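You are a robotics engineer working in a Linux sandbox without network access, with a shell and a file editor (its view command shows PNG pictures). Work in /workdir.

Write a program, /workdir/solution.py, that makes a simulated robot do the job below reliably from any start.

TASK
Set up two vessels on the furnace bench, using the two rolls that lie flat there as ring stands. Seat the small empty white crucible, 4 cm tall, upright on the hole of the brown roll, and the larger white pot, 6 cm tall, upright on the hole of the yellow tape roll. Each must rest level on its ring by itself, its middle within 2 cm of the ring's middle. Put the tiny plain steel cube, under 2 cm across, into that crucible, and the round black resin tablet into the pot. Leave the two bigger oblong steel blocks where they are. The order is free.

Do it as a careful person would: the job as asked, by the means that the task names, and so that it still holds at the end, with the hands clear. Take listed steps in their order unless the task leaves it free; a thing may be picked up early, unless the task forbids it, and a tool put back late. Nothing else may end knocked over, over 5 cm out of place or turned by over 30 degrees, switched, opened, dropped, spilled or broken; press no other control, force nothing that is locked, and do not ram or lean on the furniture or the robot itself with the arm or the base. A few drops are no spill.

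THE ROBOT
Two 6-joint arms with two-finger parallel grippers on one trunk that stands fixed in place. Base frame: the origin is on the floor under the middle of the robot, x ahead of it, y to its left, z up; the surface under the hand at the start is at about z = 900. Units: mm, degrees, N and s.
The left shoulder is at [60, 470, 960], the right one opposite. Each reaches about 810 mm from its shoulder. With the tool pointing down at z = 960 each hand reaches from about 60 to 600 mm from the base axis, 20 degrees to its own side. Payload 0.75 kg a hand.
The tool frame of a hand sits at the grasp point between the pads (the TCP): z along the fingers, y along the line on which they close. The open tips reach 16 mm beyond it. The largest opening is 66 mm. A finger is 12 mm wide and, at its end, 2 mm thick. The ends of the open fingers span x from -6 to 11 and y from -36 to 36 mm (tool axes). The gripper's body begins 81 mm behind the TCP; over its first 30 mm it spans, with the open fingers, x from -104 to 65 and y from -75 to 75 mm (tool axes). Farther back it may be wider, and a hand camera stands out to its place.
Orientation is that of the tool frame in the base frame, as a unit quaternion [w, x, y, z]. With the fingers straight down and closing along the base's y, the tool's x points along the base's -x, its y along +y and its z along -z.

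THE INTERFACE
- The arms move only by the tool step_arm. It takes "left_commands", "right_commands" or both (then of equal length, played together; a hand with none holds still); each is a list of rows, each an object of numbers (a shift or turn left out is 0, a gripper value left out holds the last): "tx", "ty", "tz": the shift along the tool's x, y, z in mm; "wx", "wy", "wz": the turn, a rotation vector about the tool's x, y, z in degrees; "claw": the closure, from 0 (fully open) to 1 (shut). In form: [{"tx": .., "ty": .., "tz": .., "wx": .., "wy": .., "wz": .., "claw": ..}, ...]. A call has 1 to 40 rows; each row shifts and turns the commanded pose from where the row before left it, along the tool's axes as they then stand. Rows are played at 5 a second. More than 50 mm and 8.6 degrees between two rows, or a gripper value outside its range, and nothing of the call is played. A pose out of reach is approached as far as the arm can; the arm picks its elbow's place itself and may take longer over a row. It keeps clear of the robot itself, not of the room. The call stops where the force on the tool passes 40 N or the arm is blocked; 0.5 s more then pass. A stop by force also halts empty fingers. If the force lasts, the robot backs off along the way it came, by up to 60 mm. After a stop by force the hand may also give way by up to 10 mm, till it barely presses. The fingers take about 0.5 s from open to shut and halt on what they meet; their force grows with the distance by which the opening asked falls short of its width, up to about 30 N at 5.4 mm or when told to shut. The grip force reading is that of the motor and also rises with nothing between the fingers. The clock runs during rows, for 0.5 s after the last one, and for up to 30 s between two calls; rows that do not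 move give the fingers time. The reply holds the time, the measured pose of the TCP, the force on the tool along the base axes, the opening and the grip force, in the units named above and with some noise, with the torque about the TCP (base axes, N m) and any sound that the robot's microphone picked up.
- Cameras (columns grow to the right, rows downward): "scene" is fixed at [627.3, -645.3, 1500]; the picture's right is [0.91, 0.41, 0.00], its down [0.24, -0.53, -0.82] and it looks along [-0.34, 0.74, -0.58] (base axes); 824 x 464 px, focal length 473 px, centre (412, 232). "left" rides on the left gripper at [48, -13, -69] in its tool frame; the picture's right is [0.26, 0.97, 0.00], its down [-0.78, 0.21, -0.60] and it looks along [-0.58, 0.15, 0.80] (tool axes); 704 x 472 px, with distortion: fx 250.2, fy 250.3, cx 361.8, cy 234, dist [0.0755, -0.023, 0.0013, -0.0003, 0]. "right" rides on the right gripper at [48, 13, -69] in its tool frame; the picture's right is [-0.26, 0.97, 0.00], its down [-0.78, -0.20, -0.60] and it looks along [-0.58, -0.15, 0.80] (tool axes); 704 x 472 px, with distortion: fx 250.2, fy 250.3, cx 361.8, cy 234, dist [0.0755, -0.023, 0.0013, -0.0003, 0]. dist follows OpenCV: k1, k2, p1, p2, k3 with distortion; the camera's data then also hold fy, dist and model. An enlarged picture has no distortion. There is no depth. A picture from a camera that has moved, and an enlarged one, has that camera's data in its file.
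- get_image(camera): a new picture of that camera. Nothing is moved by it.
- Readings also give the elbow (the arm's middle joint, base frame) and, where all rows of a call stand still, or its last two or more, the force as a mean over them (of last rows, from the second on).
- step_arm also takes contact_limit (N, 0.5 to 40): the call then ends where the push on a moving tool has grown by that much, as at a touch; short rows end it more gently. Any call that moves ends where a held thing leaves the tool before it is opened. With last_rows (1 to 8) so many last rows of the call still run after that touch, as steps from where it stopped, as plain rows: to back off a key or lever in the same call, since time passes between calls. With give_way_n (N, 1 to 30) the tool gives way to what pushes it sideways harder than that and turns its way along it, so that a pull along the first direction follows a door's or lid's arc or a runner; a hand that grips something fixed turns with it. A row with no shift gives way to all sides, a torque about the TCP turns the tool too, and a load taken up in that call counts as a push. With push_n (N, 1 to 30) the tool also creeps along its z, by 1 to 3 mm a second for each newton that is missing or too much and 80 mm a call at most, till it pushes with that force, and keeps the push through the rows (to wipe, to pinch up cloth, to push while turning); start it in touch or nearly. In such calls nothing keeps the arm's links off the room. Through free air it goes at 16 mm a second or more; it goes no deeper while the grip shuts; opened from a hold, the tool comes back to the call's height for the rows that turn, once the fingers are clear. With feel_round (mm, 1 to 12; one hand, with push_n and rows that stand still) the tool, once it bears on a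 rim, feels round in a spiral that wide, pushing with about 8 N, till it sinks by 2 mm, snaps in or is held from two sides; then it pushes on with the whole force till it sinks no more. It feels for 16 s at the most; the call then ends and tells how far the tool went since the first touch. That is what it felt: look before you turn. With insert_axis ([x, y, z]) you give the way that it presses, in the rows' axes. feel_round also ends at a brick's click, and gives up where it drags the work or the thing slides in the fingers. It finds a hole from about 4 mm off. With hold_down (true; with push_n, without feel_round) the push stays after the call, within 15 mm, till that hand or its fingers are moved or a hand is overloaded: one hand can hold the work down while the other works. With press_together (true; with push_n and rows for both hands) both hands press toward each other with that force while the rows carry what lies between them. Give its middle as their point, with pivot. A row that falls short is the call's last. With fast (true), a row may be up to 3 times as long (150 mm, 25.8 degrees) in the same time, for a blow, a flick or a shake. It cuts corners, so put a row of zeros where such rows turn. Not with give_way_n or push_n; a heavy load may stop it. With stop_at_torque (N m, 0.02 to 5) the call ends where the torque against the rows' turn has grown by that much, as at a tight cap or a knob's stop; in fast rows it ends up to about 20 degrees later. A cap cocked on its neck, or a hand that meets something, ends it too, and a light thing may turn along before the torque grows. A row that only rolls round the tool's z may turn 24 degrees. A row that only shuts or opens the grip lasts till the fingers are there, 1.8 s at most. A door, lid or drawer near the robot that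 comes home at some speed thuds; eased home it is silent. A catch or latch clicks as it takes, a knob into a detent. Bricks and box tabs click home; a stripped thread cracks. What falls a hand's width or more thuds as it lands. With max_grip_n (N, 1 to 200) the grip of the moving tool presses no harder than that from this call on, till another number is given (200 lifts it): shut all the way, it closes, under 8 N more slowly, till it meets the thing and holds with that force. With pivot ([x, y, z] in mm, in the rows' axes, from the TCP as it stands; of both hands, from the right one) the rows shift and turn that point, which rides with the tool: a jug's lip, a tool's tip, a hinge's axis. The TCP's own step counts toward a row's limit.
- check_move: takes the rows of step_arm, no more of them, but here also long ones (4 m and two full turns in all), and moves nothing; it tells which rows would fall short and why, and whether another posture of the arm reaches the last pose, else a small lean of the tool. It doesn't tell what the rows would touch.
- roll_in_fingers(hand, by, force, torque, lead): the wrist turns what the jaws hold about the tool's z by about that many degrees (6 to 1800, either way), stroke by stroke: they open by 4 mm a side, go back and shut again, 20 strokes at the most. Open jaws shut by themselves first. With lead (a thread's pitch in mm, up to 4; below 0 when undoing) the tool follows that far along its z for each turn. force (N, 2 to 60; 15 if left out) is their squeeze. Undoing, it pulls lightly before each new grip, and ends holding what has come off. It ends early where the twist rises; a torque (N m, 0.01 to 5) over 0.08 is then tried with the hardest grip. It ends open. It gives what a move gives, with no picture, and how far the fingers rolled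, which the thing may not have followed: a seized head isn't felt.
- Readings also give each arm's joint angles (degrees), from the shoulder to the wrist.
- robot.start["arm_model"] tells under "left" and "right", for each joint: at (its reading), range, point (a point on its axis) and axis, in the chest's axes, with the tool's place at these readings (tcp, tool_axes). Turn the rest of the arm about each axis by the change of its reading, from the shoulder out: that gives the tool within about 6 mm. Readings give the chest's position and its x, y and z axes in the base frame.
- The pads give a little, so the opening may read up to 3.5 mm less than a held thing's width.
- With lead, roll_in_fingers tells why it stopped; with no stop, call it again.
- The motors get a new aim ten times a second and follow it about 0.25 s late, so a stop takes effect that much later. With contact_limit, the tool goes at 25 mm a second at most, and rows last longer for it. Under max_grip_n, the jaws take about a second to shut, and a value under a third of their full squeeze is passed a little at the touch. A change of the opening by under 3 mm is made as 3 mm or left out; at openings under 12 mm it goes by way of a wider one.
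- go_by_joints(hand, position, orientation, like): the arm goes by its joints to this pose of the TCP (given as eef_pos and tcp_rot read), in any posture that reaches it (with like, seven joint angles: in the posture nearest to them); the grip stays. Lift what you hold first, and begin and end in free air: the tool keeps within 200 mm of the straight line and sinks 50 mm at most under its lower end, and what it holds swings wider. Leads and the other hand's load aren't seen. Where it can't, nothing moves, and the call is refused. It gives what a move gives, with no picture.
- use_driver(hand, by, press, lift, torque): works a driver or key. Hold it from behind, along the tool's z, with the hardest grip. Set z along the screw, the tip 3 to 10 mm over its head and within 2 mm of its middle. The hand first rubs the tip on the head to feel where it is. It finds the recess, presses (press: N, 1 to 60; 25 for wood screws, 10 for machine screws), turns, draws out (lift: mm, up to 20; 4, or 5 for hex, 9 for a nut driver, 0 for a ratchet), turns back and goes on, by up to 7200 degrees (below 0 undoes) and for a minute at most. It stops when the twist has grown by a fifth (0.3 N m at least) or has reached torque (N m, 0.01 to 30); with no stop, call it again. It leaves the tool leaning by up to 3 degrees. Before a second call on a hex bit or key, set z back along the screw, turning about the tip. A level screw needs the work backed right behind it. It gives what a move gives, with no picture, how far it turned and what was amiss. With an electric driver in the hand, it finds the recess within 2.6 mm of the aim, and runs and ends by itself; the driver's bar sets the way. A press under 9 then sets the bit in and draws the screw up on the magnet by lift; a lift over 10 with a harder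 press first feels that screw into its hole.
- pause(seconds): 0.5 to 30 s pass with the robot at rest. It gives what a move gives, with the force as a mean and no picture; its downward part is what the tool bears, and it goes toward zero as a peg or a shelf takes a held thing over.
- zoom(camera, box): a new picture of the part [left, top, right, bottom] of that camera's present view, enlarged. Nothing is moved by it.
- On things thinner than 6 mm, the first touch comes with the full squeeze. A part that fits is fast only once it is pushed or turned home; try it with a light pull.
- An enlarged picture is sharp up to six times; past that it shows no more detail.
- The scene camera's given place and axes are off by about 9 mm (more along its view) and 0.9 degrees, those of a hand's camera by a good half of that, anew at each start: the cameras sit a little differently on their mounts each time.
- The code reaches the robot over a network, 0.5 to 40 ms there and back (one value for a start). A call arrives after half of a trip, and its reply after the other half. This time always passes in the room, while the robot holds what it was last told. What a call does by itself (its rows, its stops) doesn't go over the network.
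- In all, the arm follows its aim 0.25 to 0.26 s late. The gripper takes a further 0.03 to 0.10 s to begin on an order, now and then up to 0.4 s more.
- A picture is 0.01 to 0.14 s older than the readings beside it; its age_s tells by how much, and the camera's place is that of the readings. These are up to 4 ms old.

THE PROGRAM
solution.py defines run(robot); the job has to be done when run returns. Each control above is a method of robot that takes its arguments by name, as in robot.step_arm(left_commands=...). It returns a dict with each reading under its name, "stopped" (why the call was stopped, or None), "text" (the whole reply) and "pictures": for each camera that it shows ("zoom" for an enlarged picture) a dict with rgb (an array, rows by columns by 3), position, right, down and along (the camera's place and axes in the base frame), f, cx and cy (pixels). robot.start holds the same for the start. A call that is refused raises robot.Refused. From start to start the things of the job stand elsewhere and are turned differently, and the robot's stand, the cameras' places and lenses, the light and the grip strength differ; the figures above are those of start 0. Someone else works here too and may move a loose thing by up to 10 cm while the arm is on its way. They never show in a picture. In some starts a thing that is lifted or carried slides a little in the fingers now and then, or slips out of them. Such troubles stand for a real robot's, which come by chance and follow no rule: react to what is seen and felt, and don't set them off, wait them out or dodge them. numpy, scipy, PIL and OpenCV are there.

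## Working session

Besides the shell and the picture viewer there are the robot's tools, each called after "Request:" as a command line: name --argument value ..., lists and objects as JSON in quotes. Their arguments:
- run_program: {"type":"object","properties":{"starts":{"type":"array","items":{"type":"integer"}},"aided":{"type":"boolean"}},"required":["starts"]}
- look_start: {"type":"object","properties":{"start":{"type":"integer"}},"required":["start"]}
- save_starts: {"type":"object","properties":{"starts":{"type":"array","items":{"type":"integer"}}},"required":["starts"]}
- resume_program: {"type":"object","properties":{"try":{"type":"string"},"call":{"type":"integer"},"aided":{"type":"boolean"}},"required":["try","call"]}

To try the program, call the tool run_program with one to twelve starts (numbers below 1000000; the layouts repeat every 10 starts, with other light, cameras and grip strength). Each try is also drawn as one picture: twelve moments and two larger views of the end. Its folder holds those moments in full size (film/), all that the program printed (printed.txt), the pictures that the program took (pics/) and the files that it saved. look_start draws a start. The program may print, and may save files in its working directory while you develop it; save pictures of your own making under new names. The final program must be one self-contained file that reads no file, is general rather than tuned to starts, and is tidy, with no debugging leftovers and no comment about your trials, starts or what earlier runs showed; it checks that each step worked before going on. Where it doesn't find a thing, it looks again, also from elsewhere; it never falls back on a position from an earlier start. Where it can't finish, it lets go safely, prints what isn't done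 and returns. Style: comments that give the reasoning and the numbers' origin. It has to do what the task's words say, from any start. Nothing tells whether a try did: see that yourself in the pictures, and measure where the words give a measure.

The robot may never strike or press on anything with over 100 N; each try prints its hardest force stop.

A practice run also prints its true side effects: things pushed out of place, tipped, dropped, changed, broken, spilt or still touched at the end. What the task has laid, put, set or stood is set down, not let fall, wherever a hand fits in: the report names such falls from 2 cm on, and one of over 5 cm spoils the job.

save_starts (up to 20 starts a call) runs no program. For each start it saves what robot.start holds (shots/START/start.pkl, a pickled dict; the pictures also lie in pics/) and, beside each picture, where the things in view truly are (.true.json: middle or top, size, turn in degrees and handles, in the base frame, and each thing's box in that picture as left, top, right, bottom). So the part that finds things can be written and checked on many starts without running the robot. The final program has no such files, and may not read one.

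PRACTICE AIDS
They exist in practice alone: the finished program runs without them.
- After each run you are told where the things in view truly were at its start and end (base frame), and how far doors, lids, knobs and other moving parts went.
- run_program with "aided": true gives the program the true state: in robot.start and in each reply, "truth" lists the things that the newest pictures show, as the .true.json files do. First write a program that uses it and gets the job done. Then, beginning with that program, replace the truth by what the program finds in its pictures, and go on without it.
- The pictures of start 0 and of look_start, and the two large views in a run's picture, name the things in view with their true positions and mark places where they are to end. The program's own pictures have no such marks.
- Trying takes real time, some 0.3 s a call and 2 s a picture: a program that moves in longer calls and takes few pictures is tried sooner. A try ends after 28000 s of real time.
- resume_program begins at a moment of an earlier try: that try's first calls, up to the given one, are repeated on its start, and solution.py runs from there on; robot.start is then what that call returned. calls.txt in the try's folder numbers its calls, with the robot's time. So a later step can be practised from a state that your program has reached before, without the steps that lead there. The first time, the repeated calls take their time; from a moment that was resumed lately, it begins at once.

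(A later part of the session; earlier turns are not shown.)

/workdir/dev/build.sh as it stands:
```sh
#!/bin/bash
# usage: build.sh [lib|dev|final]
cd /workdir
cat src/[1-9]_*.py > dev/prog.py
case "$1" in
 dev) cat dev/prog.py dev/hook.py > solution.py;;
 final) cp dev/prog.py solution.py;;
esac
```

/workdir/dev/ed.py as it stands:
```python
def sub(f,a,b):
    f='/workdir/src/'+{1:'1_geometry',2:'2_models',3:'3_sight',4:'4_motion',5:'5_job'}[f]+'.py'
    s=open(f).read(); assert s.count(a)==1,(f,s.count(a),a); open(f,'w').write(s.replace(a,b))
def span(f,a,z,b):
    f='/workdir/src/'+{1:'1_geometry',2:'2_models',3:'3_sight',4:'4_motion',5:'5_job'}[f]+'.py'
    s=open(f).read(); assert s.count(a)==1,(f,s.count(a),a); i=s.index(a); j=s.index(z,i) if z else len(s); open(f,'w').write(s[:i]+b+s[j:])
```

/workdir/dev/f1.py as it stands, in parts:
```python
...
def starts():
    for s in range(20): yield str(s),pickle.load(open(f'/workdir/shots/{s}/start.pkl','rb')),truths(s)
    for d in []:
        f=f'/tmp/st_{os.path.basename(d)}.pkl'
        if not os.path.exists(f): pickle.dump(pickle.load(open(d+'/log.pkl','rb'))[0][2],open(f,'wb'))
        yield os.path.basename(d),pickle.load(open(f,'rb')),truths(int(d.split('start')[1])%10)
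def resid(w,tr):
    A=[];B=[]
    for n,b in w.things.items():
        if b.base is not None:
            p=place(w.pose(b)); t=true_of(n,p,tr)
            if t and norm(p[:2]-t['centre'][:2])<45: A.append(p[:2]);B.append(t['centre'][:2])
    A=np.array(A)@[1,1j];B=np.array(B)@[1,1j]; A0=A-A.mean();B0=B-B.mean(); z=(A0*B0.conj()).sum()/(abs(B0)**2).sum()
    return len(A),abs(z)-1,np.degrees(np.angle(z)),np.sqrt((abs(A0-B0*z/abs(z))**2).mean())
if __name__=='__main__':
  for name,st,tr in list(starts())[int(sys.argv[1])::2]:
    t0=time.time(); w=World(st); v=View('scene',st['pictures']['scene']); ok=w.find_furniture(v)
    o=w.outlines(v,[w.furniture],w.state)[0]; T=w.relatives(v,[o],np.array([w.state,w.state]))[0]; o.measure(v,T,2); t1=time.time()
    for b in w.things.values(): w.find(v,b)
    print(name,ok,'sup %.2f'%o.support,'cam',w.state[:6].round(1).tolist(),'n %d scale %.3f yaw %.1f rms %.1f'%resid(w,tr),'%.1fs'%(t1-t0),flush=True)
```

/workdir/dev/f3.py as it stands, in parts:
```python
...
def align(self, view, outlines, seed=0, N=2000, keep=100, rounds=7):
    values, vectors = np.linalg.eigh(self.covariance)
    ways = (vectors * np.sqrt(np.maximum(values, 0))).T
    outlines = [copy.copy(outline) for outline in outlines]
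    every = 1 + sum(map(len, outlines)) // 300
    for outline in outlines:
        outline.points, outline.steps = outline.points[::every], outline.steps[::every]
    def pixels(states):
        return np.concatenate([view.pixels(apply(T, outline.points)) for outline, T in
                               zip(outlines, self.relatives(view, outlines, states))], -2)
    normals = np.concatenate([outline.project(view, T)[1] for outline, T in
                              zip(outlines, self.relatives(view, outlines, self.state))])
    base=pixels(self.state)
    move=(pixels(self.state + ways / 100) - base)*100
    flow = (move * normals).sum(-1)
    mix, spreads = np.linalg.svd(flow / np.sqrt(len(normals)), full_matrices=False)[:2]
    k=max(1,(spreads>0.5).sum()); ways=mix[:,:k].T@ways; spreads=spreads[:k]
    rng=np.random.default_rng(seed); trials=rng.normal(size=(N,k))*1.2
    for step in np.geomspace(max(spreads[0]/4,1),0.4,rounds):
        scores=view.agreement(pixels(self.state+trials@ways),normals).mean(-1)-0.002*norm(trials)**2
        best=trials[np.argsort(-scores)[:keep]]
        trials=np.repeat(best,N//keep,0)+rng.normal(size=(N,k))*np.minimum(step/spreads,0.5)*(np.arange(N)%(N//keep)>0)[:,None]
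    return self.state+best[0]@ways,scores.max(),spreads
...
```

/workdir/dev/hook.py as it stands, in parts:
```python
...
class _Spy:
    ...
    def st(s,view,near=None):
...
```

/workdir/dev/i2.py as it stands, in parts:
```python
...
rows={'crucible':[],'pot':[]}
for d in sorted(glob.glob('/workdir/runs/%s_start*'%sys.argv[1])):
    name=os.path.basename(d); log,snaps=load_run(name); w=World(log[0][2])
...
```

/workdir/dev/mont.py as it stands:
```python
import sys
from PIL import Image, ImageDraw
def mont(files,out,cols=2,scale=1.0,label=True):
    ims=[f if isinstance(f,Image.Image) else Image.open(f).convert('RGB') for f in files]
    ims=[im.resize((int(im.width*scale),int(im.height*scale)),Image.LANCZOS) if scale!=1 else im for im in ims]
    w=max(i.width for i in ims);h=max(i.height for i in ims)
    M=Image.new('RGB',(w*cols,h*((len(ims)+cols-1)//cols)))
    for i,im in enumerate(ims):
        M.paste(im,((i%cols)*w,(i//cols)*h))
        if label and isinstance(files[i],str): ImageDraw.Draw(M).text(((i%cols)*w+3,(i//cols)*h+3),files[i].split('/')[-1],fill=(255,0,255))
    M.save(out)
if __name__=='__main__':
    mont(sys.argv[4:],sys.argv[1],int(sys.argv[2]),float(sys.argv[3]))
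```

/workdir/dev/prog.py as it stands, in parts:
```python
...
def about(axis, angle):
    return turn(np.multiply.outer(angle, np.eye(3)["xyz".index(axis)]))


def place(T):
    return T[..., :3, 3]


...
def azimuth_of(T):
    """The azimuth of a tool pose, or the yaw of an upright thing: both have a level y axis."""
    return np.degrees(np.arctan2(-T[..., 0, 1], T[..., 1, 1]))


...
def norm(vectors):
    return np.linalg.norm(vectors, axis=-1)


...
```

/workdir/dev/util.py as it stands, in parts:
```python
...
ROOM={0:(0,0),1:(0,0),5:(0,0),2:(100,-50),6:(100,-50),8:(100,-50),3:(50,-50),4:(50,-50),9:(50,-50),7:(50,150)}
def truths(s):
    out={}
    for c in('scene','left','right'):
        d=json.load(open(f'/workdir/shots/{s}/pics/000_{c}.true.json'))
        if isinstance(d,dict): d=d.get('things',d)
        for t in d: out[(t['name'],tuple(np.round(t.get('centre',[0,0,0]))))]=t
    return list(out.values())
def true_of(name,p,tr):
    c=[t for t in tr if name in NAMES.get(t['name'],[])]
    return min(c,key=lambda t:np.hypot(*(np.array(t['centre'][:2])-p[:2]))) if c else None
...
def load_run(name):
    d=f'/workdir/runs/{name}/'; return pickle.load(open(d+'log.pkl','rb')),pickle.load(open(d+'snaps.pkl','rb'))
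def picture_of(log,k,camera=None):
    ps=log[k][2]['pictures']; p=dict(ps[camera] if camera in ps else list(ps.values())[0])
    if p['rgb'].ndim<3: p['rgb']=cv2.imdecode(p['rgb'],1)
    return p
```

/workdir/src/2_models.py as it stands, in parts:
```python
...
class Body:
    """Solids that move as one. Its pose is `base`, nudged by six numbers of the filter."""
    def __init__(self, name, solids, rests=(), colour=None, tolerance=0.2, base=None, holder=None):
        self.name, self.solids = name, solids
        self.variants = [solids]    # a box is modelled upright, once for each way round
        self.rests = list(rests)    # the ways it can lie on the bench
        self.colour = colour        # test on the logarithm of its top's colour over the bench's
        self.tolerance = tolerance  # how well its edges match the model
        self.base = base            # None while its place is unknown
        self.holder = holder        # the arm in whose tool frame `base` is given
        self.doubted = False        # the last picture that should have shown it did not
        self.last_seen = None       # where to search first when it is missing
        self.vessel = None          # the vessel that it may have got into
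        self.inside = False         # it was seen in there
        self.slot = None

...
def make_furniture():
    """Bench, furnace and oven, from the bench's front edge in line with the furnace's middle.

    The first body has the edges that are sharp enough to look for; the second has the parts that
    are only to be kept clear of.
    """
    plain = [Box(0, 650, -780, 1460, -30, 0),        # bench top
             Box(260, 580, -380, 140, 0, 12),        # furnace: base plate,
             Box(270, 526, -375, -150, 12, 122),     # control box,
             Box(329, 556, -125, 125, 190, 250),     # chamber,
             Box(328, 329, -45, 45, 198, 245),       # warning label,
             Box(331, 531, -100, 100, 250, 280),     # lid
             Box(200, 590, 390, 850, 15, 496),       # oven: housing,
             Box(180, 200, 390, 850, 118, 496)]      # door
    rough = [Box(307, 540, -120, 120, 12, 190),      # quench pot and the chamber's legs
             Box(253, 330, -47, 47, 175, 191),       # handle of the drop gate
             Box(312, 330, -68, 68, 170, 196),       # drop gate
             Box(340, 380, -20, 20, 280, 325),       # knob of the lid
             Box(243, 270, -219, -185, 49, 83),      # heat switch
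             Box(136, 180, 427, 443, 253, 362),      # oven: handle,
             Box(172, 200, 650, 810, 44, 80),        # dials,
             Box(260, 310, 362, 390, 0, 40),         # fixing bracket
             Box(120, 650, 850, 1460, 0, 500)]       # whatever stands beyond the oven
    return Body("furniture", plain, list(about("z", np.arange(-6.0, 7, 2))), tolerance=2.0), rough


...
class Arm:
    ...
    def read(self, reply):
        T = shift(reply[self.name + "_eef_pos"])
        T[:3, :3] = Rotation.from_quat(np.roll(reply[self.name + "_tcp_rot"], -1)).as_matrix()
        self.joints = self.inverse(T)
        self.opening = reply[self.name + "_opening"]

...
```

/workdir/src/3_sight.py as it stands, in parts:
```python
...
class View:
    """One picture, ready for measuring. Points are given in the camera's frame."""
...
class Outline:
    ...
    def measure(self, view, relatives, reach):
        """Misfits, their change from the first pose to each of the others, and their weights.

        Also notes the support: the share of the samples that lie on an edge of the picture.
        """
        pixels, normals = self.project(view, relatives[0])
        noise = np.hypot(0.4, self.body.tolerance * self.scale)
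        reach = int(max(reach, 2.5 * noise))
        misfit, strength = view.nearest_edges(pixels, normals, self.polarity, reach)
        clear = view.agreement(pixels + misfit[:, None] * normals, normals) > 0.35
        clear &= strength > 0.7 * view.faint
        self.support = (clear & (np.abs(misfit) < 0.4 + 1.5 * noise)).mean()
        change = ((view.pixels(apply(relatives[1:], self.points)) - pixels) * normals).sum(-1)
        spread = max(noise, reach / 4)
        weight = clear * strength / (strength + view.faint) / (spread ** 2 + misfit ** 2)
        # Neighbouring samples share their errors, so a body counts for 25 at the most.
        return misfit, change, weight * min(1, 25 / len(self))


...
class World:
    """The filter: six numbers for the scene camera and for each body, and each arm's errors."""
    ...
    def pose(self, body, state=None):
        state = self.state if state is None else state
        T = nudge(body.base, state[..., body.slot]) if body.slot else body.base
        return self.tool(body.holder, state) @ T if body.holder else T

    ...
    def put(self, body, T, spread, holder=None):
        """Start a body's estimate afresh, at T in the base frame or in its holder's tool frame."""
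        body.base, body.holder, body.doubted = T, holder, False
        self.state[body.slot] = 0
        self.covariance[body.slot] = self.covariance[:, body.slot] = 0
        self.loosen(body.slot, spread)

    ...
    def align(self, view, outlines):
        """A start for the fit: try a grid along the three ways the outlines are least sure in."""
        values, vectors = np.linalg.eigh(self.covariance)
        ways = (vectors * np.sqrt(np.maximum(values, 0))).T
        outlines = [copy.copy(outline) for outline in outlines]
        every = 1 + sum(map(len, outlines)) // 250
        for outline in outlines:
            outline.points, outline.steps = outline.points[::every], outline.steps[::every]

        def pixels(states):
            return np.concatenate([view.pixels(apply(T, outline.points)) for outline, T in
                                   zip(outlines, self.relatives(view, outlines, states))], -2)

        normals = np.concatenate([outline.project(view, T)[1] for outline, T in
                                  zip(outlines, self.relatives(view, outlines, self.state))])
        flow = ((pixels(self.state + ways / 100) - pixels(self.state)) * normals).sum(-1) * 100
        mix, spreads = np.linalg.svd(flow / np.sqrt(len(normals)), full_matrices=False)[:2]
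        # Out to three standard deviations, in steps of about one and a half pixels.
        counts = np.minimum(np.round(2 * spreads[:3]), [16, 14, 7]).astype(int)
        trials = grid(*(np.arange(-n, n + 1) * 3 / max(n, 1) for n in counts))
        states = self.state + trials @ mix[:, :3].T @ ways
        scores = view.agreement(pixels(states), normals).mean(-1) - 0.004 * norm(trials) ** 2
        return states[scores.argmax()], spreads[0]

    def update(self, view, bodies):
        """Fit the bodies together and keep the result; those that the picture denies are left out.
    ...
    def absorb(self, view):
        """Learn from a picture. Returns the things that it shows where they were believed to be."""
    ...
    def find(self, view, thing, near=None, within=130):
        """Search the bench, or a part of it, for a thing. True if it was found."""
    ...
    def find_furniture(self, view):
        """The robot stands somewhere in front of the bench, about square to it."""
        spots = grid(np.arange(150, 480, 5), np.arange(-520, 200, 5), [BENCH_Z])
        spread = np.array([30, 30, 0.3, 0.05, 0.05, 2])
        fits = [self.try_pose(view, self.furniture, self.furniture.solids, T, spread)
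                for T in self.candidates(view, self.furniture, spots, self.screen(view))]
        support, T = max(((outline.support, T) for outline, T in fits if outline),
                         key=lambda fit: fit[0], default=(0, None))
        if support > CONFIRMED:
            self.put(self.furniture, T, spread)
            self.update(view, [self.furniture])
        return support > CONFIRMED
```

```bash
cd /workdir/dev; export OMP_NUM_THREADS=1 OPENBLAS_NUM_THREADS=1; cat > f4.py <<'EOF'
# offline survey on logged pictures
from f1 import *
def runs(pat):
    for d in sorted(glob.glob('/workdir/runs/'+pat)):
        n=os.path.basename(d); f=f'/workdir/v/sv_{n}.pkl'
        if not os.path.exists(f):
            log=pickle.load(open(d+'/log.pkl','rb')); k=1
            while log[k][0]=='zoom': k+=1
            pickle.dump((log[0][2],[picture_of(log,i) for i in range(1,k)]),open(f,'wb'))
        yield (n,*pickle.load(open(f,'rb')),truths(int(n.split('start')[1])%10))
def survey(st,zs):
    w=World(st); v=View('scene',st['pictures']['scene']); w.find_furniture(v); R=[]
    for view in [v]+[View('scene',z) for z in zs]+[View(c,st['pictures'][c]) for c in('left','right')]:
        w.absorb(view)
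        for b in w.things.values():
            if b.missing: w.find(view,b)
        yield w,view
def report(name,st,zs,tr):
    t0=time.time(); out=[]
    for w,view in survey(st,zs):
        out.append('%.1f'%resid(w,tr)[3])
    bad=[]
    for n,b in w.things.items():
        if b.base is None: bad.append(n+' missing'); continue
        p=place(w.pose(b)); t=true_of(n,p,tr)
        if t and norm(p[:2]-t['centre'][:2])>25: bad.append(n+' WRONG %d %d'%tuple(p[:2]))
    s=int(name.split('start')[-1])%10; F=w.pose(w.furniture); 
    A=[(place(w.pose(b))[:2],true_of(n,place(w.pose(b)),tr)) for n,b in w.things.items() if b.base is not None]; A=[(p@[1,1j],np.array(t['centre'][:2])@[1,1j]) for p,t in A if t and norm(p-t['centre'][:2])<25]; A,B=np.array(A).T
    z=((A-A.mean())*(B-B.mean()).conj()).sum(); z/=abs(z); f=(place(F)[:2]@[1,1j]-A.mean())/z+B.mean()-(250+ROOM[s][0]+1j*(ROOM[s][1]-220))
    print(name,'rms',' '.join(out),'n %d scale %.3f yaw %.1f'%resid(w,tr)[:3],'furn %.1f %.1f %.1f'%(f.real,f.imag,azimuth_of(F)-np.degrees(np.angle(z))),bad,'%.0fs'%(time.time()-t0),flush=True)
if __name__=='__main__':
    L=list(runs(sys.argv[2] if len(sys.argv)>2 else '01[03]_start*'))+([(n,st,[],tr) for n,st,tr in starts() if int(n)>9] if len(sys.argv)<3 else [])
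    for a in L[int(sys.argv[1])::2]: report(*a)
EOF
python3 -c "
from f4 import *
list(runs('01[03]_start*'))"
cat > both.sh <<'EOF'
#!/bin/bash
export OMP_NUM_THREADS=1 OPENBLAS_NUM_THREADS=1; cd /workdir/dev; ./build.sh lib; f=$1; shift
python3 $f 0 "$@" > /tmp/a.txt 2>&1 & python3 $f 1 "$@" > /tmp/b.txt 2>&1; wait; cat /tmp/a.txt /tmp/b.txt | sort -V
EOF
chmod +x both.sh; ./both.sh f4.py
python3 - <<'EOF'
from ed import *
sub(2,"        self.tolerance = tolerance  # how well its edges match the model\n","""        self.tolerance = tolerance  # how well its edges match the model
        self.count = 25             # how many of its edge samples have errors of their own
""")
sub(2,"""    return Body("furniture", plain, list(about("z", np.arange(-6.0, 7, 2))), tolerance=2.0), rough""",
"""    furniture = Body("furniture", plain, list(about("z", np.arange(-6.0, 7, 2))), tolerance=2.0)
    furniture.count = 1  # its rounded corners and seams are easily taken for one another
    return furniture, rough""")
sub(3,"""        # Neighbouring samples share their errors, so a body counts for 25 at the most.
        return misfit, change, weight * min(1, 25 / len(self))""","""        return misfit, change, weight * min(1, self.body.count / len(self))""")
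sub(3,"""        every = 1 + sum(map(len, outlines)) // 250
        for outline in outlines:
""","""        for outline in outlines:
            every = 1 + len(outline) * len(outlines) // 300
""")
sub(3,"""            self.put(self.furniture, T, spread)
            self.update(view, [self.furniture])
""","""            self.put(self.furniture, T, spread)
""")
EOF
./both.sh f4.py
```

```text
10 rms 0.7 0.6 0.5 n 8 scale 0.002 yaw 0.2 furn 0.7 1.5 -0.1 ['stud missing', 'second stud missing'] 8s
010_start7 rms 0.7 0.6 0.6 0.5 0.5 0.5 n 8 scale 0.001 yaw -0.1 furn 0.5 1.7 -0.0 ['stud missing', 'second stud missing'] 9s
010_start8 rms 8.8 8.2 8.1 5.6 5.4 n 8 scale -0.029 yaw 0.2 furn 0.2 -8.9 -0.3 ['stud missing', 'second stud missing'] 8s
11 rms 0.9 0.8 0.8 n 7 scale 0.004 yaw -0.4 furn -0.6 -1.5 0.1 ['stud missing', 'second stud missing', 'cube missing'] 12s
12 rms 0.5 0.6 0.6 n 7 scale 0.001 yaw 0.6 furn -0.0 2.4 -0.1 ['second block missing', 'stud missing', 'second stud missing'] 11s
13 rms 0.7 0.9 0.9 n 8 scale 0.004 yaw 0.1 furn 0.0 -1.7 0.0 ['second stud missing', 'cube missing'] 10s
013_start0 rms 1.8 2.3 1.5 1.6 1.3 1.2 n 9 scale 0.005 yaw 0.3 furn 1.6 -0.1 0.0 ['stud WRONG 327 504'] 7s
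013_start1 rms 0.7 0.6 0.5 0.6 0.6 0.5 n 9 scale 0.000 yaw -0.8 furn 1.3 -0.2 0.1 ['cube WRONG 503 -189'] 8s
013_start2 rms 1.1 1.2 0.8 0.7 0.7 0.6 n 9 scale 0.001 yaw 0.3 furn 1.0 1.8 -0.0 ['second stud missing'] 8s
013_start3 rms 0.6 0.6 0.6 0.6 0.6 0.6 n 10 scale 0.001 yaw 0.6 furn 1.3 -0.3 0.1 [] 9s
013_start4 rms 0.5 0.7 0.6 0.6 0.7 0.7 n 10 scale 0.002 yaw 0.1 furn 1.0 -0.3 0.1 [] 9s
013_start5 rms 0.9 0.9 1.4 1.8 1.4 n 10 scale 0.005 yaw -0.4 furn 1.7 -2.6 0.1 [] 8s
013_start6 rms 0.5 0.4 0.3 0.3 0.3 0.3 n 9 scale 0.000 yaw -0.3 furn 1.2 -0.1 0.1 ['second stud missing'] 9s
013_start8 rms 8.8 7.8 7.8 5.4 5.3 n 8 scale -0.028 yaw 0.3 furn 0.2 -9.2 -0.3 ['stud missing', 'second stud missing'] 9s
013_start9 rms 3.5 3.6 3.6 3.6 3.4 3.4 n 10 scale 0.002 yaw -0.2 furn -0.6 2.5 -0.1 [] 10s
14 rms 0.5 0.5 0.5 n 8 scale -0.001 yaw 0.3 furn 0.8 0.4 -0.0 ['stud missing', 'second stud missing'] 12s
15 rms 0.8 0.7 0.6 n 9 scale 0.000 yaw -0.3 furn 0.8 0.4 -0.0 ['second stud missing'] 9s
16 rms 0.6 0.8 0.8 n 8 scale -0.003 yaw -0.2 furn 0.6 -0.9 0.1 ['second stud missing', 'cube WRONG 492 -656'] 9s
17 rms 0.8 0.4 0.4 n 7 scale 0.001 yaw -0.5 furn 0.1 0.4 -0.0 ['stud missing', 'second stud missing', 'cube missing'] 9s
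18 rms 1.1 0.4 0.5 n 8 scale 0.002 yaw 0.4 furn 0.7 -2.1 0.1 ['stud missing', 'second stud missing'] 9s
19 rms 1.2 0.7 0.7 n 8 scale -0.001 yaw 0.0 furn -1.4 -0.3 -0.1 ['crucible missing', 'cube missing'] 10s
10 rms 3.4 1.9 1.4 n 9 scale 0.006 yaw 0.1 furn 2.1 0.9 0.0 ['second stud WRONG 328 502'] 7s
010_start7 rms 0.8 0.8 0.8 0.7 0.7 0.7 n 8 scale 0.003 yaw -0.2 furn 0.7 1.7 -0.1 ['stud missing', 'second stud missing'] 11s
010_start8 rms 1.0 0.7 0.4 0.4 0.4 n 10 scale 0.001 yaw 0.5 furn -3.0 -8.1 -1.2 [] 9s
11 rms 1.8 2.2 2.2 n 8 scale 0.009 yaw -0.5 furn 0.3 -1.5 0.0 ['second stud missing', 'cube missing'] 10s
12 rms 0.5 0.5 1.3 n 6 scale 0.006 yaw 0.7 furn 0.9 6.0 0.0 ['crucible missing', 'second block missing', 'stud missing', 'second stud missing'] 11s
13 rms 1.9 5.2 4.9 n 9 scale 0.018 yaw -0.1 furn 2.1 -7.1 0.4 ['cube missing'] 9s
013_start0 rms 2.5 2.8 1.7 1.9 1.7 1.6 n 9 scale 0.006 yaw 0.3 furn 1.9 -0.2 -0.0 ['second stud WRONG 327 503'] 8s
013_start1 rms 0.9 0.6 0.5 0.6 0.5 0.7 n 9 scale 0.002 yaw -0.9 furn 1.5 -1.5 0.1 ['cube WRONG 505 -189'] 9s
013_start2 rms 2.2 1.5 0.8 0.5 0.5 0.4 n 9 scale 0.001 yaw 0.2 furn 0.9 2.2 -0.1 ['second stud missing'] 9s
013_start3 rms 0.9 0.9 0.8 0.8 1.0 1.0 n 10 scale 0.003 yaw 0.6 furn 3.4 -1.8 0.3 [] 9s
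013_start4 rms 0.6 0.5 3.4 3.2 3.1 3.1 n 9 scale -0.001 yaw 0.1 furn 2.1 -1.7 0.2 ['cube WRONG 383 -91'] 11s
013_start5 rms 3.3 2.2 2.7 2.5 2.3 n 10 scale 0.008 yaw -0.5 furn 2.3 -3.1 0.1 [] 9s
013_start6 rms 0.6 0.8 0.5 0.9 0.8 0.8 n 10 scale -0.002 yaw -0.5 furn 1.7 0.6 0.2 [] 10s
013_start8 rms 1.0 0.6 0.5 0.4 0.4 n 10 scale -0.000 yaw 0.6 furn -3.6 -6.3 -1.4 [] 8s
013_start9 rms 0.6 0.8 0.7 1.0 1.2 1.1 n 10 scale -0.002 yaw -0.2 furn 2.2 1.0 0.2 [] 10s
14 rms 1.0 1.0 0.8 n 8 scale 0.004 yaw 0.2 furn 0.9 0.6 -0.1 ['stud missing', 'second stud missing'] 10s
15 rms 1.0 0.9 0.8 n 9 scale 0.002 yaw -0.4 furn 1.6 -0.0 0.1 ['second stud missing'] 9s
16 rms 1.0 0.9 0.9 n 8 scale -0.002 yaw -0.2 furn 3.3 -0.6 0.3 ['second stud missing', 'cube WRONG 496 -650'] 8s
17 rms 1.3 0.6 0.5 n 7 scale 0.002 yaw -0.6 furn 0.1 -2.0 -0.0 ['stud missing', 'second stud missing', 'cube missing'] 10s
18 rms 1.3 0.6 0.8 n 8 scale 0.003 yaw 0.3 furn 0.2 -2.6 0.1 ['stud missing', 'second stud missing'] 8s
19 rms 1.0 1.2 0.9 n 7 scale 0.002 yaw 0.1 furn -0.2 -1.5 0.1 ['crucible missing', 'second stud missing', 'cube missing'] 10s
```

```bash
cd /workdir/dev; export OMP_NUM_THREADS=1 OPENBLAS_NUM_THREADS=1; cat > h1.py <<'EOF'
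from util import *
import sys
for name in sys.argv[1:]:
    L=open(f'/workdir/runs/{name}/trace.txt').read().split('\n'); print('==',name); cur=None; out=[]
    for l in L:
        if '## ' in l and 'hand:' in l:
            if out: print('   ',cur,' '.join(out))
            cur=l.split('## ')[1][:28]; out=[]
        elif ' held [' in l:
            v=np.array(l.split('[')[1].strip(' ]').split(),float); out.append('%.0f/%.0f'%(np.linalg.norm(v[:3]),np.linalg.norm(v[3:])))
        elif 'slipped' in l: out.append('SLIP')
    print('   ',cur,' '.join(out))
EOF
python3 h1.py 013_start{0,1,2,3,4,5,6,9}; python3 - <<'EOF'
import sys; sys.path.insert(0,'/workdir/dev')
from util import *
for n,k,a in(('013_start0',21,'right'),('013_start0',128,'left'),('013_start3',17,'right'),('013_start3',57,'left'),('013_start5',20,'right')):
    log,_=load_run(n); r=log[k][2]; print(n,r[a+'_opening'],r[a+'_gripper_force'],[l for l in r['text'].split('\n') if 'sound' in l.lower() or 'thud' in l],r['time_s'],log[k-1][2]['time_s'])
EOF
```

```text
== 013_start0
    right hand: the cube to the  0/1 SLIP
    right hand: the cube to the  2/2 2/1 2/2 3/2
    right hand: the crucible to  2/2 2/3 2/3 2/1 2/1
    left hand: the pot to the ye 1/2 1/2 4/1 4/1 4/3
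    left hand: the tablet to the 1/2 SLIP
== 013_start1
    left hand: the tablet to the 5/2 5/2 5/2 5/1
    left hand: the pot to the ye 0/0 0/0 0/0 0/0 2/2
== 013_start2
    right hand: the crucible to  1/0 1/1 0/1 1/1 1/1
    right hand: the cube to the  1/4 1/5 1/5 1/5
    left hand: the tablet to the 1/2 1/1 1/2 2/2
    left hand: the pot to the ye 1/1 1/1 1/2 1/2 1/2 1/2 2/3 4/4
== 013_start3
    right hand: the cube to the  SLIP
    right hand: the crucible to  2/1 2/1 3/1 2/1 5/1
    left hand: the tablet to the 2/2 SLIP
    left hand: the tablet to the 3/2 3/1 3/0 2/3 2/3
    left hand: the pot to the ye 1/1 1/1 1/1 1/1 1/1 2/3
== 013_start4
    right hand: the cube to the  2/1 2/1 2/1 2/2
    right hand: the crucible to  3/1 3/1 3/2 3/2 3/1
    left hand: the tablet to the 3/2 2/1 1/2 1/2 1/2
    right hand: the pot to the y 1/0 1/1 1/0 1/1 1/0 1/0 1/1
== 013_start5
    right hand: the cube to the  SLIP
    right hand: the cube to the  2/2 3/1 3/2 2/1
    right hand: the crucible to  1/2 2/2 2/2 1/2 1/2 2/4
    left hand: the pot to the ye 1/1 1/1 1/1 1/2 1/2 1/3
    left hand: the tablet to the 2/3 3/2 4/3 4/3 4/3
== 013_start6
    right hand: the cube to the  0/2 1/2 1/2 1/2
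    right hand: the crucible to  0/0 0/0 0/1 0/1 2/3
    left hand: the tablet to the 0/1 0/2 0/2 1/2
    left hand: the pot to the ye 2/1 2/1 2/1 2/1 3/2
== 013_start9
    right hand: the cube to the  1/3 1/4 1/4 1/4
    right hand: the crucible to  2/1 2/1 1/1 2/2 2/2 2/2
    left hand: the pot to the ye 0/1 0/1 0/1 0/1 0/1 0/1 2/2
    right hand: the tablet to th 2/3 2/3 2/4 2/4 2/5Traceback (most recent call last):
  File "<stdin>", line 4, in <module>
KeyError: 'time_s'
```

```bash
cd /workdir; wc -l src/*.py; cat src/1_geometry.py src/2_models.py
```

```text
  228 src/1_geometry.py
  238 src/2_models.py
  459 src/3_sight.py
  264 src/4_motion.py
  504 src/5_job.py
 1693 total
"""Seat a crucible and a pot on two rolls; put a steel cube into one and a tablet into the other.

The arm's readings are several degrees and millimetres off, and its force reading is mostly
friction, so the work is done by sight:

* Every thing is a small solid of known size whose edges are fitted to the pictures.
* One Kalman filter holds the places of the things together with the errors of the arms and the
  cameras. Each picture improves all of them.
* Grips and ways are chosen afresh from what is seen, clear of the furniture and the other things.
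* Each step is checked in a picture; one that failed is planned again from the new state.

Units are mm, degrees and N. A pose is a 4 x 4 matrix, in the base frame unless said otherwise.
"""
import collections
import copy
import itertools

import cv2
import numpy as np
from scipy.sparse.csgraph import dijkstra
from scipy.spatial.transform import Rotation

BENCH_Z = 900.0
UP = np.array([0.0, 0.0, 1.0])


class Mishap(Exception):
    """A step did not go as planned."""


# ---------------------------------------------------------------------------------------------
# Poses. These functions also work on stacks of poses.
# ---------------------------------------------------------------------------------------------

def shift(offset):
    offset = np.asarray(offset, float)
    T = np.zeros(offset.shape[:-1] + (4, 4)) + np.eye(4)
    T[..., :3, 3] = offset
    return T


def turn(vector):
    """The pose that turns by a rotation vector."""
    vector = np.radians(np.asarray(vector, float))
    T = shift(np.zeros(vector.shape))
    T[..., :3, :3] = Rotation.from_rotvec(vector.reshape(-1, 3)).as_matrix().reshape(
        vector.shape + (3,))
    return T


def about(axis, angle):
    return turn(np.multiply.outer(angle, np.eye(3)["xyz".index(axis)]))


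def place(T):
    return T[..., :3, 3]


def apply(T, points):
    return points @ np.swapaxes(T[..., :3, :3], -1, -2) + T[..., None, :3, 3]


def nudge(T, step):
    """T shifted by step[:3] and turned about its own origin by step[3:], in the parent's axes."""
    step = np.asarray(step, float)
    moved = turn(step[..., 3:]) @ T
    moved[..., :3, 3] = place(T) + step[..., :3]
    return moved


def difference(A, B):
    """The step that nudges B into A."""
    R = A[..., :3, :3] @ np.swapaxes(B[..., :3, :3], -1, -2)
    vector = Rotation.from_matrix(R.reshape(-1, 3, 3)).as_rotvec(degrees=True)
    return np.concatenate([place(A) - place(B), vector.reshape(R.shape[:-1])], -1)


def heading(azimuth, tilt):
    """The tool pointing down and leaning by tilt toward azimuth; the fingers close level."""
    return about("z", azimuth) @ about("y", 180.0 - np.asarray(tilt, float))


def lean(T):
    """How far the z axis of a pose is from upright."""
    return np.degrees(np.arccos(np.clip(T[..., 2, 2], -1, 1)))


def azimuth_of(T):
    """The azimuth of a tool pose, or the yaw of an upright thing: both have a level y axis."""
    return np.degrees(np.arctan2(-T[..., 0, 1], T[..., 1, 1]))


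def line(A, B, pace):
    """Poses on the straight way from A (left out) to B, at most `pace` mm or 6 degrees apart."""
    step = difference(B, A)
    count = int(max(norm(step[:3]) / pace, norm(step[3:]) / 6)) + 1
    return nudge(A, np.outer(np.arange(1, count + 1) / count, step))


def grid(*axes):
    return np.stack(np.meshgrid(*axes, indexing="ij"), -1).reshape(-1, len(axes)).astype(float)


inv = np.linalg.inv


def norm(vectors):
    return np.linalg.norm(vectors, axis=-1)


# ---------------------------------------------------------------------------------------------
# Solids: they give edges to look for, hide what is behind them and are kept clear of.
# ---------------------------------------------------------------------------------------------

def circle(radius, z, corners=32):
    angle = np.arange(corners) * 2 * np.pi / corners
    return np.c_[radius * np.cos(angle), radius * np.sin(angle), np.full(corners, float(z))]


def rectangle(x0, x1, y0, y1, z):
    return np.array([[x0, y0, z], [x1, y0, z], [x1, y1, z], [x0, y1, z]], float)


class Solid:
    """A convex body stacked from polygons, with sample points every `pitch` along its edges.

    An edge's polarity is +1 where the picture is brighter outside it, -1 where it is brighter
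    inside, 0 where that depends on the light. `outline` and `rim` give it for the silhouette and
    for the last polygon; `marks` are further (polygon, polarity) edges on the top face. Without
    a `foot`, the first polygon is no edge: the solid goes on into another there.
    """

    def __init__(self, rings, pitch, outline=0, rim=0, marks=(), creases=True, foot=True):
        rings = np.array(rings, float)
        levels, n = rings.shape[:2]
        self.rings, self.outline = rings, outline
        self.middle = rings.mean((0, 1))
        self.radius = norm(rings - self.middle).max()
        sides = [rings[[k, k, k + 1, k + 1], [i, (i + 1) % n, (i + 1) % n, i]]
                 for k in range(levels - 1) for i in range(n)]
        faces = [rings[0], *sides, rings[-1]]
        centres = np.array([f.mean(0) for f in faces])
        normals = np.array([np.cross(f - c, np.roll(f, -1, 0) - c).sum(0)
                            for f, c in zip(faces, centres)])
        normals *= (np.sign((normals * (centres - self.middle)).sum(1)) / norm(normals))[:, None]
        self.normals, self.offsets = normals, (normals * centres).sum(1)
        top = len(faces) - 1

        def face(k, i):
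            return 0 if k < 0 else top if k == levels - 1 else 1 + k * n + i % n

        edges = [(rings[k, i], rings[k, (i + 1) % n], face(k - 1, i), face(k, i),
                  rim * (k == levels - 1)) for k in range(not foot, levels) for i in range(n)]
        edges += [(rings[k, i], rings[k + 1, i], face(k, i - 1), face(k, i), 0)
                  for k in range(levels - 1) for i in range(n)]
        edges += [(a, b, top, top, polarity) for ring, polarity in marks
                  for a, b in zip(ring, np.roll(ring, -1, 0))]
        samples = []
        for a, b, one, other, polarity in edges:
            count = max(1, round(norm(b - a) / pitch))
            samples += [(a + (j + 0.5) / count * (b - a), (b - a) / count, (one, other), polarity)
                        for j in range(count)]
        self.points, self.steps, self.faces, self.polarity = map(np.array, zip(*samples))
        is_mark = self.faces[:, 0] == self.faces[:, 1]
        self.sharp = is_mark | creases & (normals[self.faces].prod(1).sum(1) < 0.7)
        # Outward is away from the middle of the top face for its edges, else from the body's.
        on_top = (self.faces == top).any(1)
        self.outward = self.points - np.where(on_top[:, None], centres[-1], self.middle)

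    def edges_from(self, eye):
        """Indices and polarities of the samples on the silhouette and on visible creases."""
        facing = (self.normals @ eye > self.offsets)[self.faces]
        silhouette = facing[:, 0] != facing[:, 1]
        index = np.flatnonzero(silhouette | self.sharp & facing[:, 0])
        polarity = np.where(facing[:, 1], self.polarity, 0) + self.outline * silhouette
        return index, polarity[index]

    def hides(self, eye, points, grow):
        """Which of the sight lines from the eye to the points pass through the grown solid."""
        near = self.normals @ eye - self.offsets - grow
        far = points @ self.normals.T - self.offsets - grow
        crossing = near / (near - far + 1e-9)
        enter = np.where((near > 0) & (far <= 0), crossing, 0).max(-1)
        leave = np.where((near <= 0) & (far > 0), crossing, 1).min(-1)
        return (enter < leave) & ~((near > 0) & (far > 0)).any(-1)

    def skin(self, spacing):
        """Points spread over the surface; the corners are among them."""
        caps = self.rings[[0, -1]].mean(1, keepdims=True) + 0 * self.rings[0]
        rings, cloud = [caps[0], *self.rings, caps[1]], []
        for low, high in zip(rings, rings[1:]):
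            for t in np.linspace(0, 1, 2 + int(norm(high - low).max() / spacing)):
                ring = low + t * (high - low)
                for a, b in zip(ring, np.roll(ring, -1, 0)):
                    cloud.append(np.linspace(a, b, 1 + int(norm(b - a) / spacing), False))
        cloud = np.concatenate([*self.rings, *cloud])
        return cloud[np.unique(cloud // (0.6 * spacing), axis=0, return_index=True)[1]]


class Box(Solid):
    wall = None

    def __init__(self, x0, x1, y0, y1, z0, z1, pitch=6.0):
        super().__init__([rectangle(x0, x1, y0, y1, z0), rectangle(x0, x1, y0, y1, z1)], pitch)
        self.half = np.array([x1 - x0, y1 - y0, z1 - z0]) / 2

    def distance(self, points):
        gap = np.abs(points - self.middle) - self.half
        return norm(np.maximum(gap, 0)) + np.minimum(gap.max(-1), 0)


class Round(Solid):
    """A turned body with a profile of (radius, z); with a wall thickness, an open cup."""

    def __init__(self, profile, wall=None, marks=(), pitch=0.7, **looks):
        self.radii, self.heights = np.array(profile, float).T
        self.wall = wall
        marks = [(circle(radius, self.heights[-1]), polarity) for radius, polarity in marks]
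        super().__init__([circle(*level) for level in profile], pitch, marks=marks, **looks)

    def distance(self, points):
        z = points[..., 2]
        side = norm(points[..., :2]) - np.interp(z, self.heights, self.radii)
        if self.wall:
            side = np.maximum(side, -side - self.wall)
        end = np.maximum(z - self.heights[-1], self.heights[0] - z)
        return (np.hypot(np.maximum(side, 0), np.maximum(end, 0))
                + np.minimum(np.maximum(side, end), 0))


# ---------------------------------------------------------------------------------------------
# What there is. The sizes were measured in enlarged pictures. A thing's frame sits in the middle
# of its foot.
# ---------------------------------------------------------------------------------------------

class Body:
    """Solids that move as one. Its pose is `base`, nudged by six numbers of the filter."""

    def __init__(self, name, solids, rests=(), colour=None, tolerance=0.2, base=None, holder=None):
        self.name, self.solids = name, solids
        self.variants = [solids]    # a box is modelled upright, once for each way round
        self.rests = list(rests)    # the ways it can lie on the bench
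        self.colour = colour        # test on the logarithm of its top's colour over the bench's
        self.tolerance = tolerance  # how well its edges match the model
        self.count = 25             # how many of its edge samples have errors of their own
        self.base = base            # None while its place is unknown
        self.holder = holder        # the arm in whose tool frame `base` is given
        self.doubted = False        # the last picture that should have shown it did not
        self.last_seen = None       # where to search first when it is missing
        self.vessel = None          # the vessel that it may have got into
        self.inside = False         # it was seen in there
        self.slot = None

    @property
    def shape(self):
        return self.solids[0]

    @property
    def height(self):
        return self.shape.rings[-1, 0, 2]

    @property
    def missing(self):
        return not self.holder and not self.inside and (self.base is None or self.doubted)


def turned(rest, step, span=180):
    return list(about("z", np.arange(0, span, step)) @ rest)


def on_its_side(shape):
    """The pose of a round thing that lies on the line from its widest place to the one below."""
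    (r0, r1), (z0, z1) = shape.radii[-3:][:2], shape.heights[-3:][:2]
    T = about("y", 90 - np.degrees(np.arctan2(r1 - r0, z1 - z0)))
    T = shift(-apply(T, shape.middle[None])[0]) @ T
    return shift(-apply(T, shape.rings)[..., 2].min() * UP) @ T


def is_yellow(c):
    return min(c[0], c[1]) - c[2] > 0.4


def is_brown(c):
    return c[0] - c[1] > 0.04 and not is_yellow(c)


def is_grey(c):
    return np.ptp(c) < 0.4


def is_white(c):
    return is_grey(c) and c.mean() > -0.15


def is_black(c):
    return is_grey(c) and c.mean() < -0.28


def make_things():
    """The loose things, the easiest to recognise first: each find rules out places for the next."""
    upright = [np.eye(4)]
    block = Box(-20, 20, -15, 15, 0, 16, 0.7)
    stud = Round([(13, 0), (13, 77)])
    cubes = [[Box(-x / 2, x / 2, -y / 2, y / 2, 0, z, 0.7)]
             for z, y, x in itertools.permutations((14, 16, 18))]
    pot = Round([(27.75, 0), (32, 60)], wall=3, rim=-1, marks=[(29, 1)])
    crucible = Round([(12.9, 0), (20.1, 14), (22.4, 38.5), (22.2, 40)], wall=2.5, rim=-1,
                     marks=[(19.9, 1)])
    things = [
        Body("yellow roll", [Round([(45, 0), (45, 50)], marks=[(24, 1)])], upright, is_yellow),
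        Body("brown roll", [Round([(50, 0), (50, 40)], marks=[(22, -1), (19.5, 1)])], upright,
             is_brown),
        Body("pot", [pot], upright, is_white),
        Body("crucible", [crucible], upright, is_white, tolerance=0.35),
        Body("tablet", [Round([(18, 0), (18, 22)], outline=1)], upright, is_black),
        Body("block", [block], turned(np.eye(4), 10), is_grey, tolerance=0.3),
        Body("second block", [block], turned(np.eye(4), 10), is_grey, tolerance=0.3),
        Body("stud", [stud], upright, is_grey, tolerance=0.5),
        Body("second stud", [stud], upright, is_grey, tolerance=0.5),
        Body("cube", cubes[0], turned(np.eye(4), 15), is_grey, tolerance=0.3),
    ]
    things[-1].variants = cubes
    return {thing.name: thing for thing in things}


def make_furniture():
    """Bench, furnace and oven, from the bench's front edge in line with the furnace's middle.

    The first body has the edges that are sharp enough to look for; the second has the parts that
    are only to be kept clear of.
    """
    plain = [Box(0, 650, -780, 1460, -30, 0),        # bench top
             Box(260, 580, -380, 140, 0, 12),        # furnace: base plate,
             Box(270, 526, -375, -150, 12, 122),     # control box,
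             Box(329, 556, -125, 125, 190, 250),     # chamber,
             Box(328, 329, -45, 45, 198, 245),       # warning label,
             Box(331, 531, -100, 100, 250, 280),     # lid
             Box(200, 590, 390, 850, 15, 496),       # oven: housing,
             Box(180, 200, 390, 850, 118, 496)]      # door
    rough = [Box(307, 540, -120, 120, 12, 190),      # quench pot and the chamber's legs
             Box(253, 330, -47, 47, 175, 191),       # handle of the drop gate
             Box(312, 330, -68, 68, 170, 196),       # drop gate
             Box(340, 380, -20, 20, 280, 325),       # knob of the lid
             Box(243, 270, -219, -185, 49, 83),      # heat switch
             Box(136, 180, 427, 443, 253, 362),      # oven: handle,
             Box(172, 200, 650, 810, 44, 80),        # dials,
             Box(260, 310, 362, 390, 0, 40),         # fixing bracket
             Box(120, 650, 850, 1460, 0, 500)]       # whatever stands beyond the oven
    furniture = Body("furniture", plain, list(about("z", np.arange(-6.0, 7, 2))), tolerance=2.0)
    furniture.count = 1  # its rounded corners and seams are easily taken for one another
    return furniture, rough


# The hand, in the tool frame. A finger is a wedge, 10 mm wide and 2 mm thick at its end, given
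# here for the shut hand; it only touches things with its last few millimetres.
TIP = np.array([3.0, 0.0, 16.0])
MAX_OPENING = 66.0
FINGER_TIP = Solid([rectangle(-15.6, 15.6, 3.8, 18.4, -22), rectangle(-1.95, 7.9, 0, 1.9, 16)],
                   pitch=0.7, outline=1, creases=False, foot=False)
FINGER_ROOT = Solid([rectangle(-20, 20, 8, 38, -81), rectangle(-28, 29, 5, 37, -48),
                     rectangle(-15.6, 15.6, 3.8, 18.4, -22)], pitch=6.0)
HAND_CAMERA = Box(32, 70, -30, 30, -112, -62)
HAND_PARTS = [Box(-32, 32, -76, 76, -112, -81),      # rail
              Box(-108, -32, -26, 26, -140, -81),    # unused camera and its bracket
              Box(-34, 34, -34, 34, -225, -112)]     # motors, up to the wrist
MIRROR = np.diag([1.0, -1.0, 1.0, 1.0])


def finger_frames(opening):
    return [side @ shift([0, opening / 2, 0]) for side in (np.eye(4), MIRROR)]


# ---------------------------------------------------------------------------------------------
# The arm: waist, shoulder, elbow, and a roll-pitch-roll wrist.
# ---------------------------------------------------------------------------------------------

# From robot.start["arm_model"]; the upper arm is cranked forward by atan(60 / 300).
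UPPER_ARM, FOREARM, WRIST_TO_TCP, CRANK = 305.85, 300.0, 199.8, 11.23
LINK = Box(-40, 40, -40, 40, -30, 330, pitch=50)

# The filter's numbers for one arm, and how large they may be. The joints' zeros are off, most of
# all in the wrist; the links sag under their weight; the camera sits askew on the hand. What
# this does not explain is called play, and is forgotten as the arm moves on.
ZEROS, SAG, STAND, PLAY, MOUNT = (slice(0, 6), slice(6, 9), slice(9, 12), slice(12, 18),
                                  slice(18, 24))
ARM_SPREAD = np.array([1, 1, 1, 3, 2.5, 2, 0.6, 0.6, 0.6, 5, 5, 5,
                       1.2, 1.2, 1.2, 0.3, 0.3, 0.3, 4, 4, 4, 0.35, 0.35, 0.35])


# A joint stops short of its command by its friction, around an offset from the arm's weight
# (degrees, from readings after moves in both directions). Both are adapted after each move.
FRICTION = np.array([0.15, 0.88, 0.47, 0.18, 0.28, 0.15])
DROOP = np.array([0, -0.3, -0.2, 0, 0, 0])


class Arm:
    """Kinematics and present readings. Both arms' joints are counted as the right one's are."""

    def __init__(self, name, start):
        self.name = name
        self.shoulder = np.add(start["chest position"], start["arm_model"][name]["point"][1])
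        self.side = np.sign(self.shoulder[1])
        self.read(start)
        self.mount = inv(self.forward(self.joints)) @ camera_pose(start["pictures"][name])
        self.command = self.joints.copy()  # where the motors were last told to go
        self.friction, self.droop = FRICTION.copy(), DROOP.copy()
        self.load, self.gripped = None, 0.0  # what it holds, and the opening when it took that
        self.slot = None

    def read(self, reply):
        T = shift(reply[self.name + "_eef_pos"])
        T[:3, :3] = Rotation.from_quat(np.roll(reply[self.name + "_tcp_rot"], -1)).as_matrix()
        self.joints = self.inverse(T)
        self.opening = reply[self.name + "_opening"]

    def links(self, q):
        """Poses at the shoulder, the elbow and the TCP, each with z along its link."""
        upper = shift(self.shoulder) @ about("z", q[..., 0]) @ about("y", q[..., 1] + CRANK)
        fore = upper @ shift(UPPER_ARM * UP) @ about("y", q[..., 2] - CRANK)
        wrist = about("z", q[..., 3]) @ about("y", q[..., 4]) @ about("z", q[..., 5])
        return upper, fore, fore @ shift(FOREARM * UP) @ wrist @ shift(WRIST_TO_TCP * UP)

    def forward(self, q):
        return self.links(q)[2]

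    def inverse(self, T):
        """Joints with the elbow up and the wrist bent down; out of reach, with a straight arm."""
        wrist = place(T) - WRIST_TO_TCP * T[..., :3, 2] - self.shoulder
        span = np.clip(norm(wrist), 10, UPPER_ARM + FOREARM)

        def corner(a, b):
            return np.degrees(np.arccos(np.clip((a * a + span ** 2 - b * b) / (2 * a * span),
                                                -1, 1)))

        waist = np.degrees(np.arctan2(wrist[..., 1], wrist[..., 0]))
        slope = np.degrees(np.arctan2(norm(wrist[..., :2]), wrist[..., 2]))
        shoulder = slope - corner(UPPER_ARM, FOREARM) - CRANK
        forearm = slope + corner(FOREARM, UPPER_ARM)
        W = about("y", -forearm) @ about("z", -waist) @ T
        last = np.degrees([np.arctan2(W[..., 1, 2], W[..., 0, 2]), np.radians(lean(W)),
                           np.arctan2(W[..., 2, 1], -W[..., 2, 0])])
        return np.stack([waist, shoulder, forearm - shoulder, *last], -1)

    def joint_errors(self, q, errors):
        """Wrong zeros, and a sag that grows with the lever of each link's weight."""
        upper = np.sin(np.radians(q[..., 1] + CRANK))
        fore = np.sin(np.radians(q[..., 1] + q[..., 2]))
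        hand = np.sin(np.radians(q[..., 1] + q[..., 2] + q[..., 4]))
        sag = errors[..., SAG] * np.stack([upper + (fore + hand) / 2, fore + hand / 2, hand], -1)
        return errors[..., ZEROS] + sag @ np.eye(6)[[1, 2, 4]]

    def true_pose(self, q, errors):
        T = self.forward(q + self.joint_errors(q, errors))
        return shift(errors[..., STAND]) @ nudge(T, errors[..., PLAY])

    def joints_for(self, T, errors):
        """The joint readings at which the tool truly is at T."""
        q = self.inverse(nudge(shift(-errors[STAND]) @ T, -errors[PLAY]))
        return q - self.joint_errors(q - self.joint_errors(q, errors), errors)


def camera_pose(picture):
    T = shift(picture["position"])
    u, _, v = np.linalg.svd(np.array([picture["right"], picture["down"], picture["along"]]).T)
    T[:3, :3] = u @ v
    return T
```

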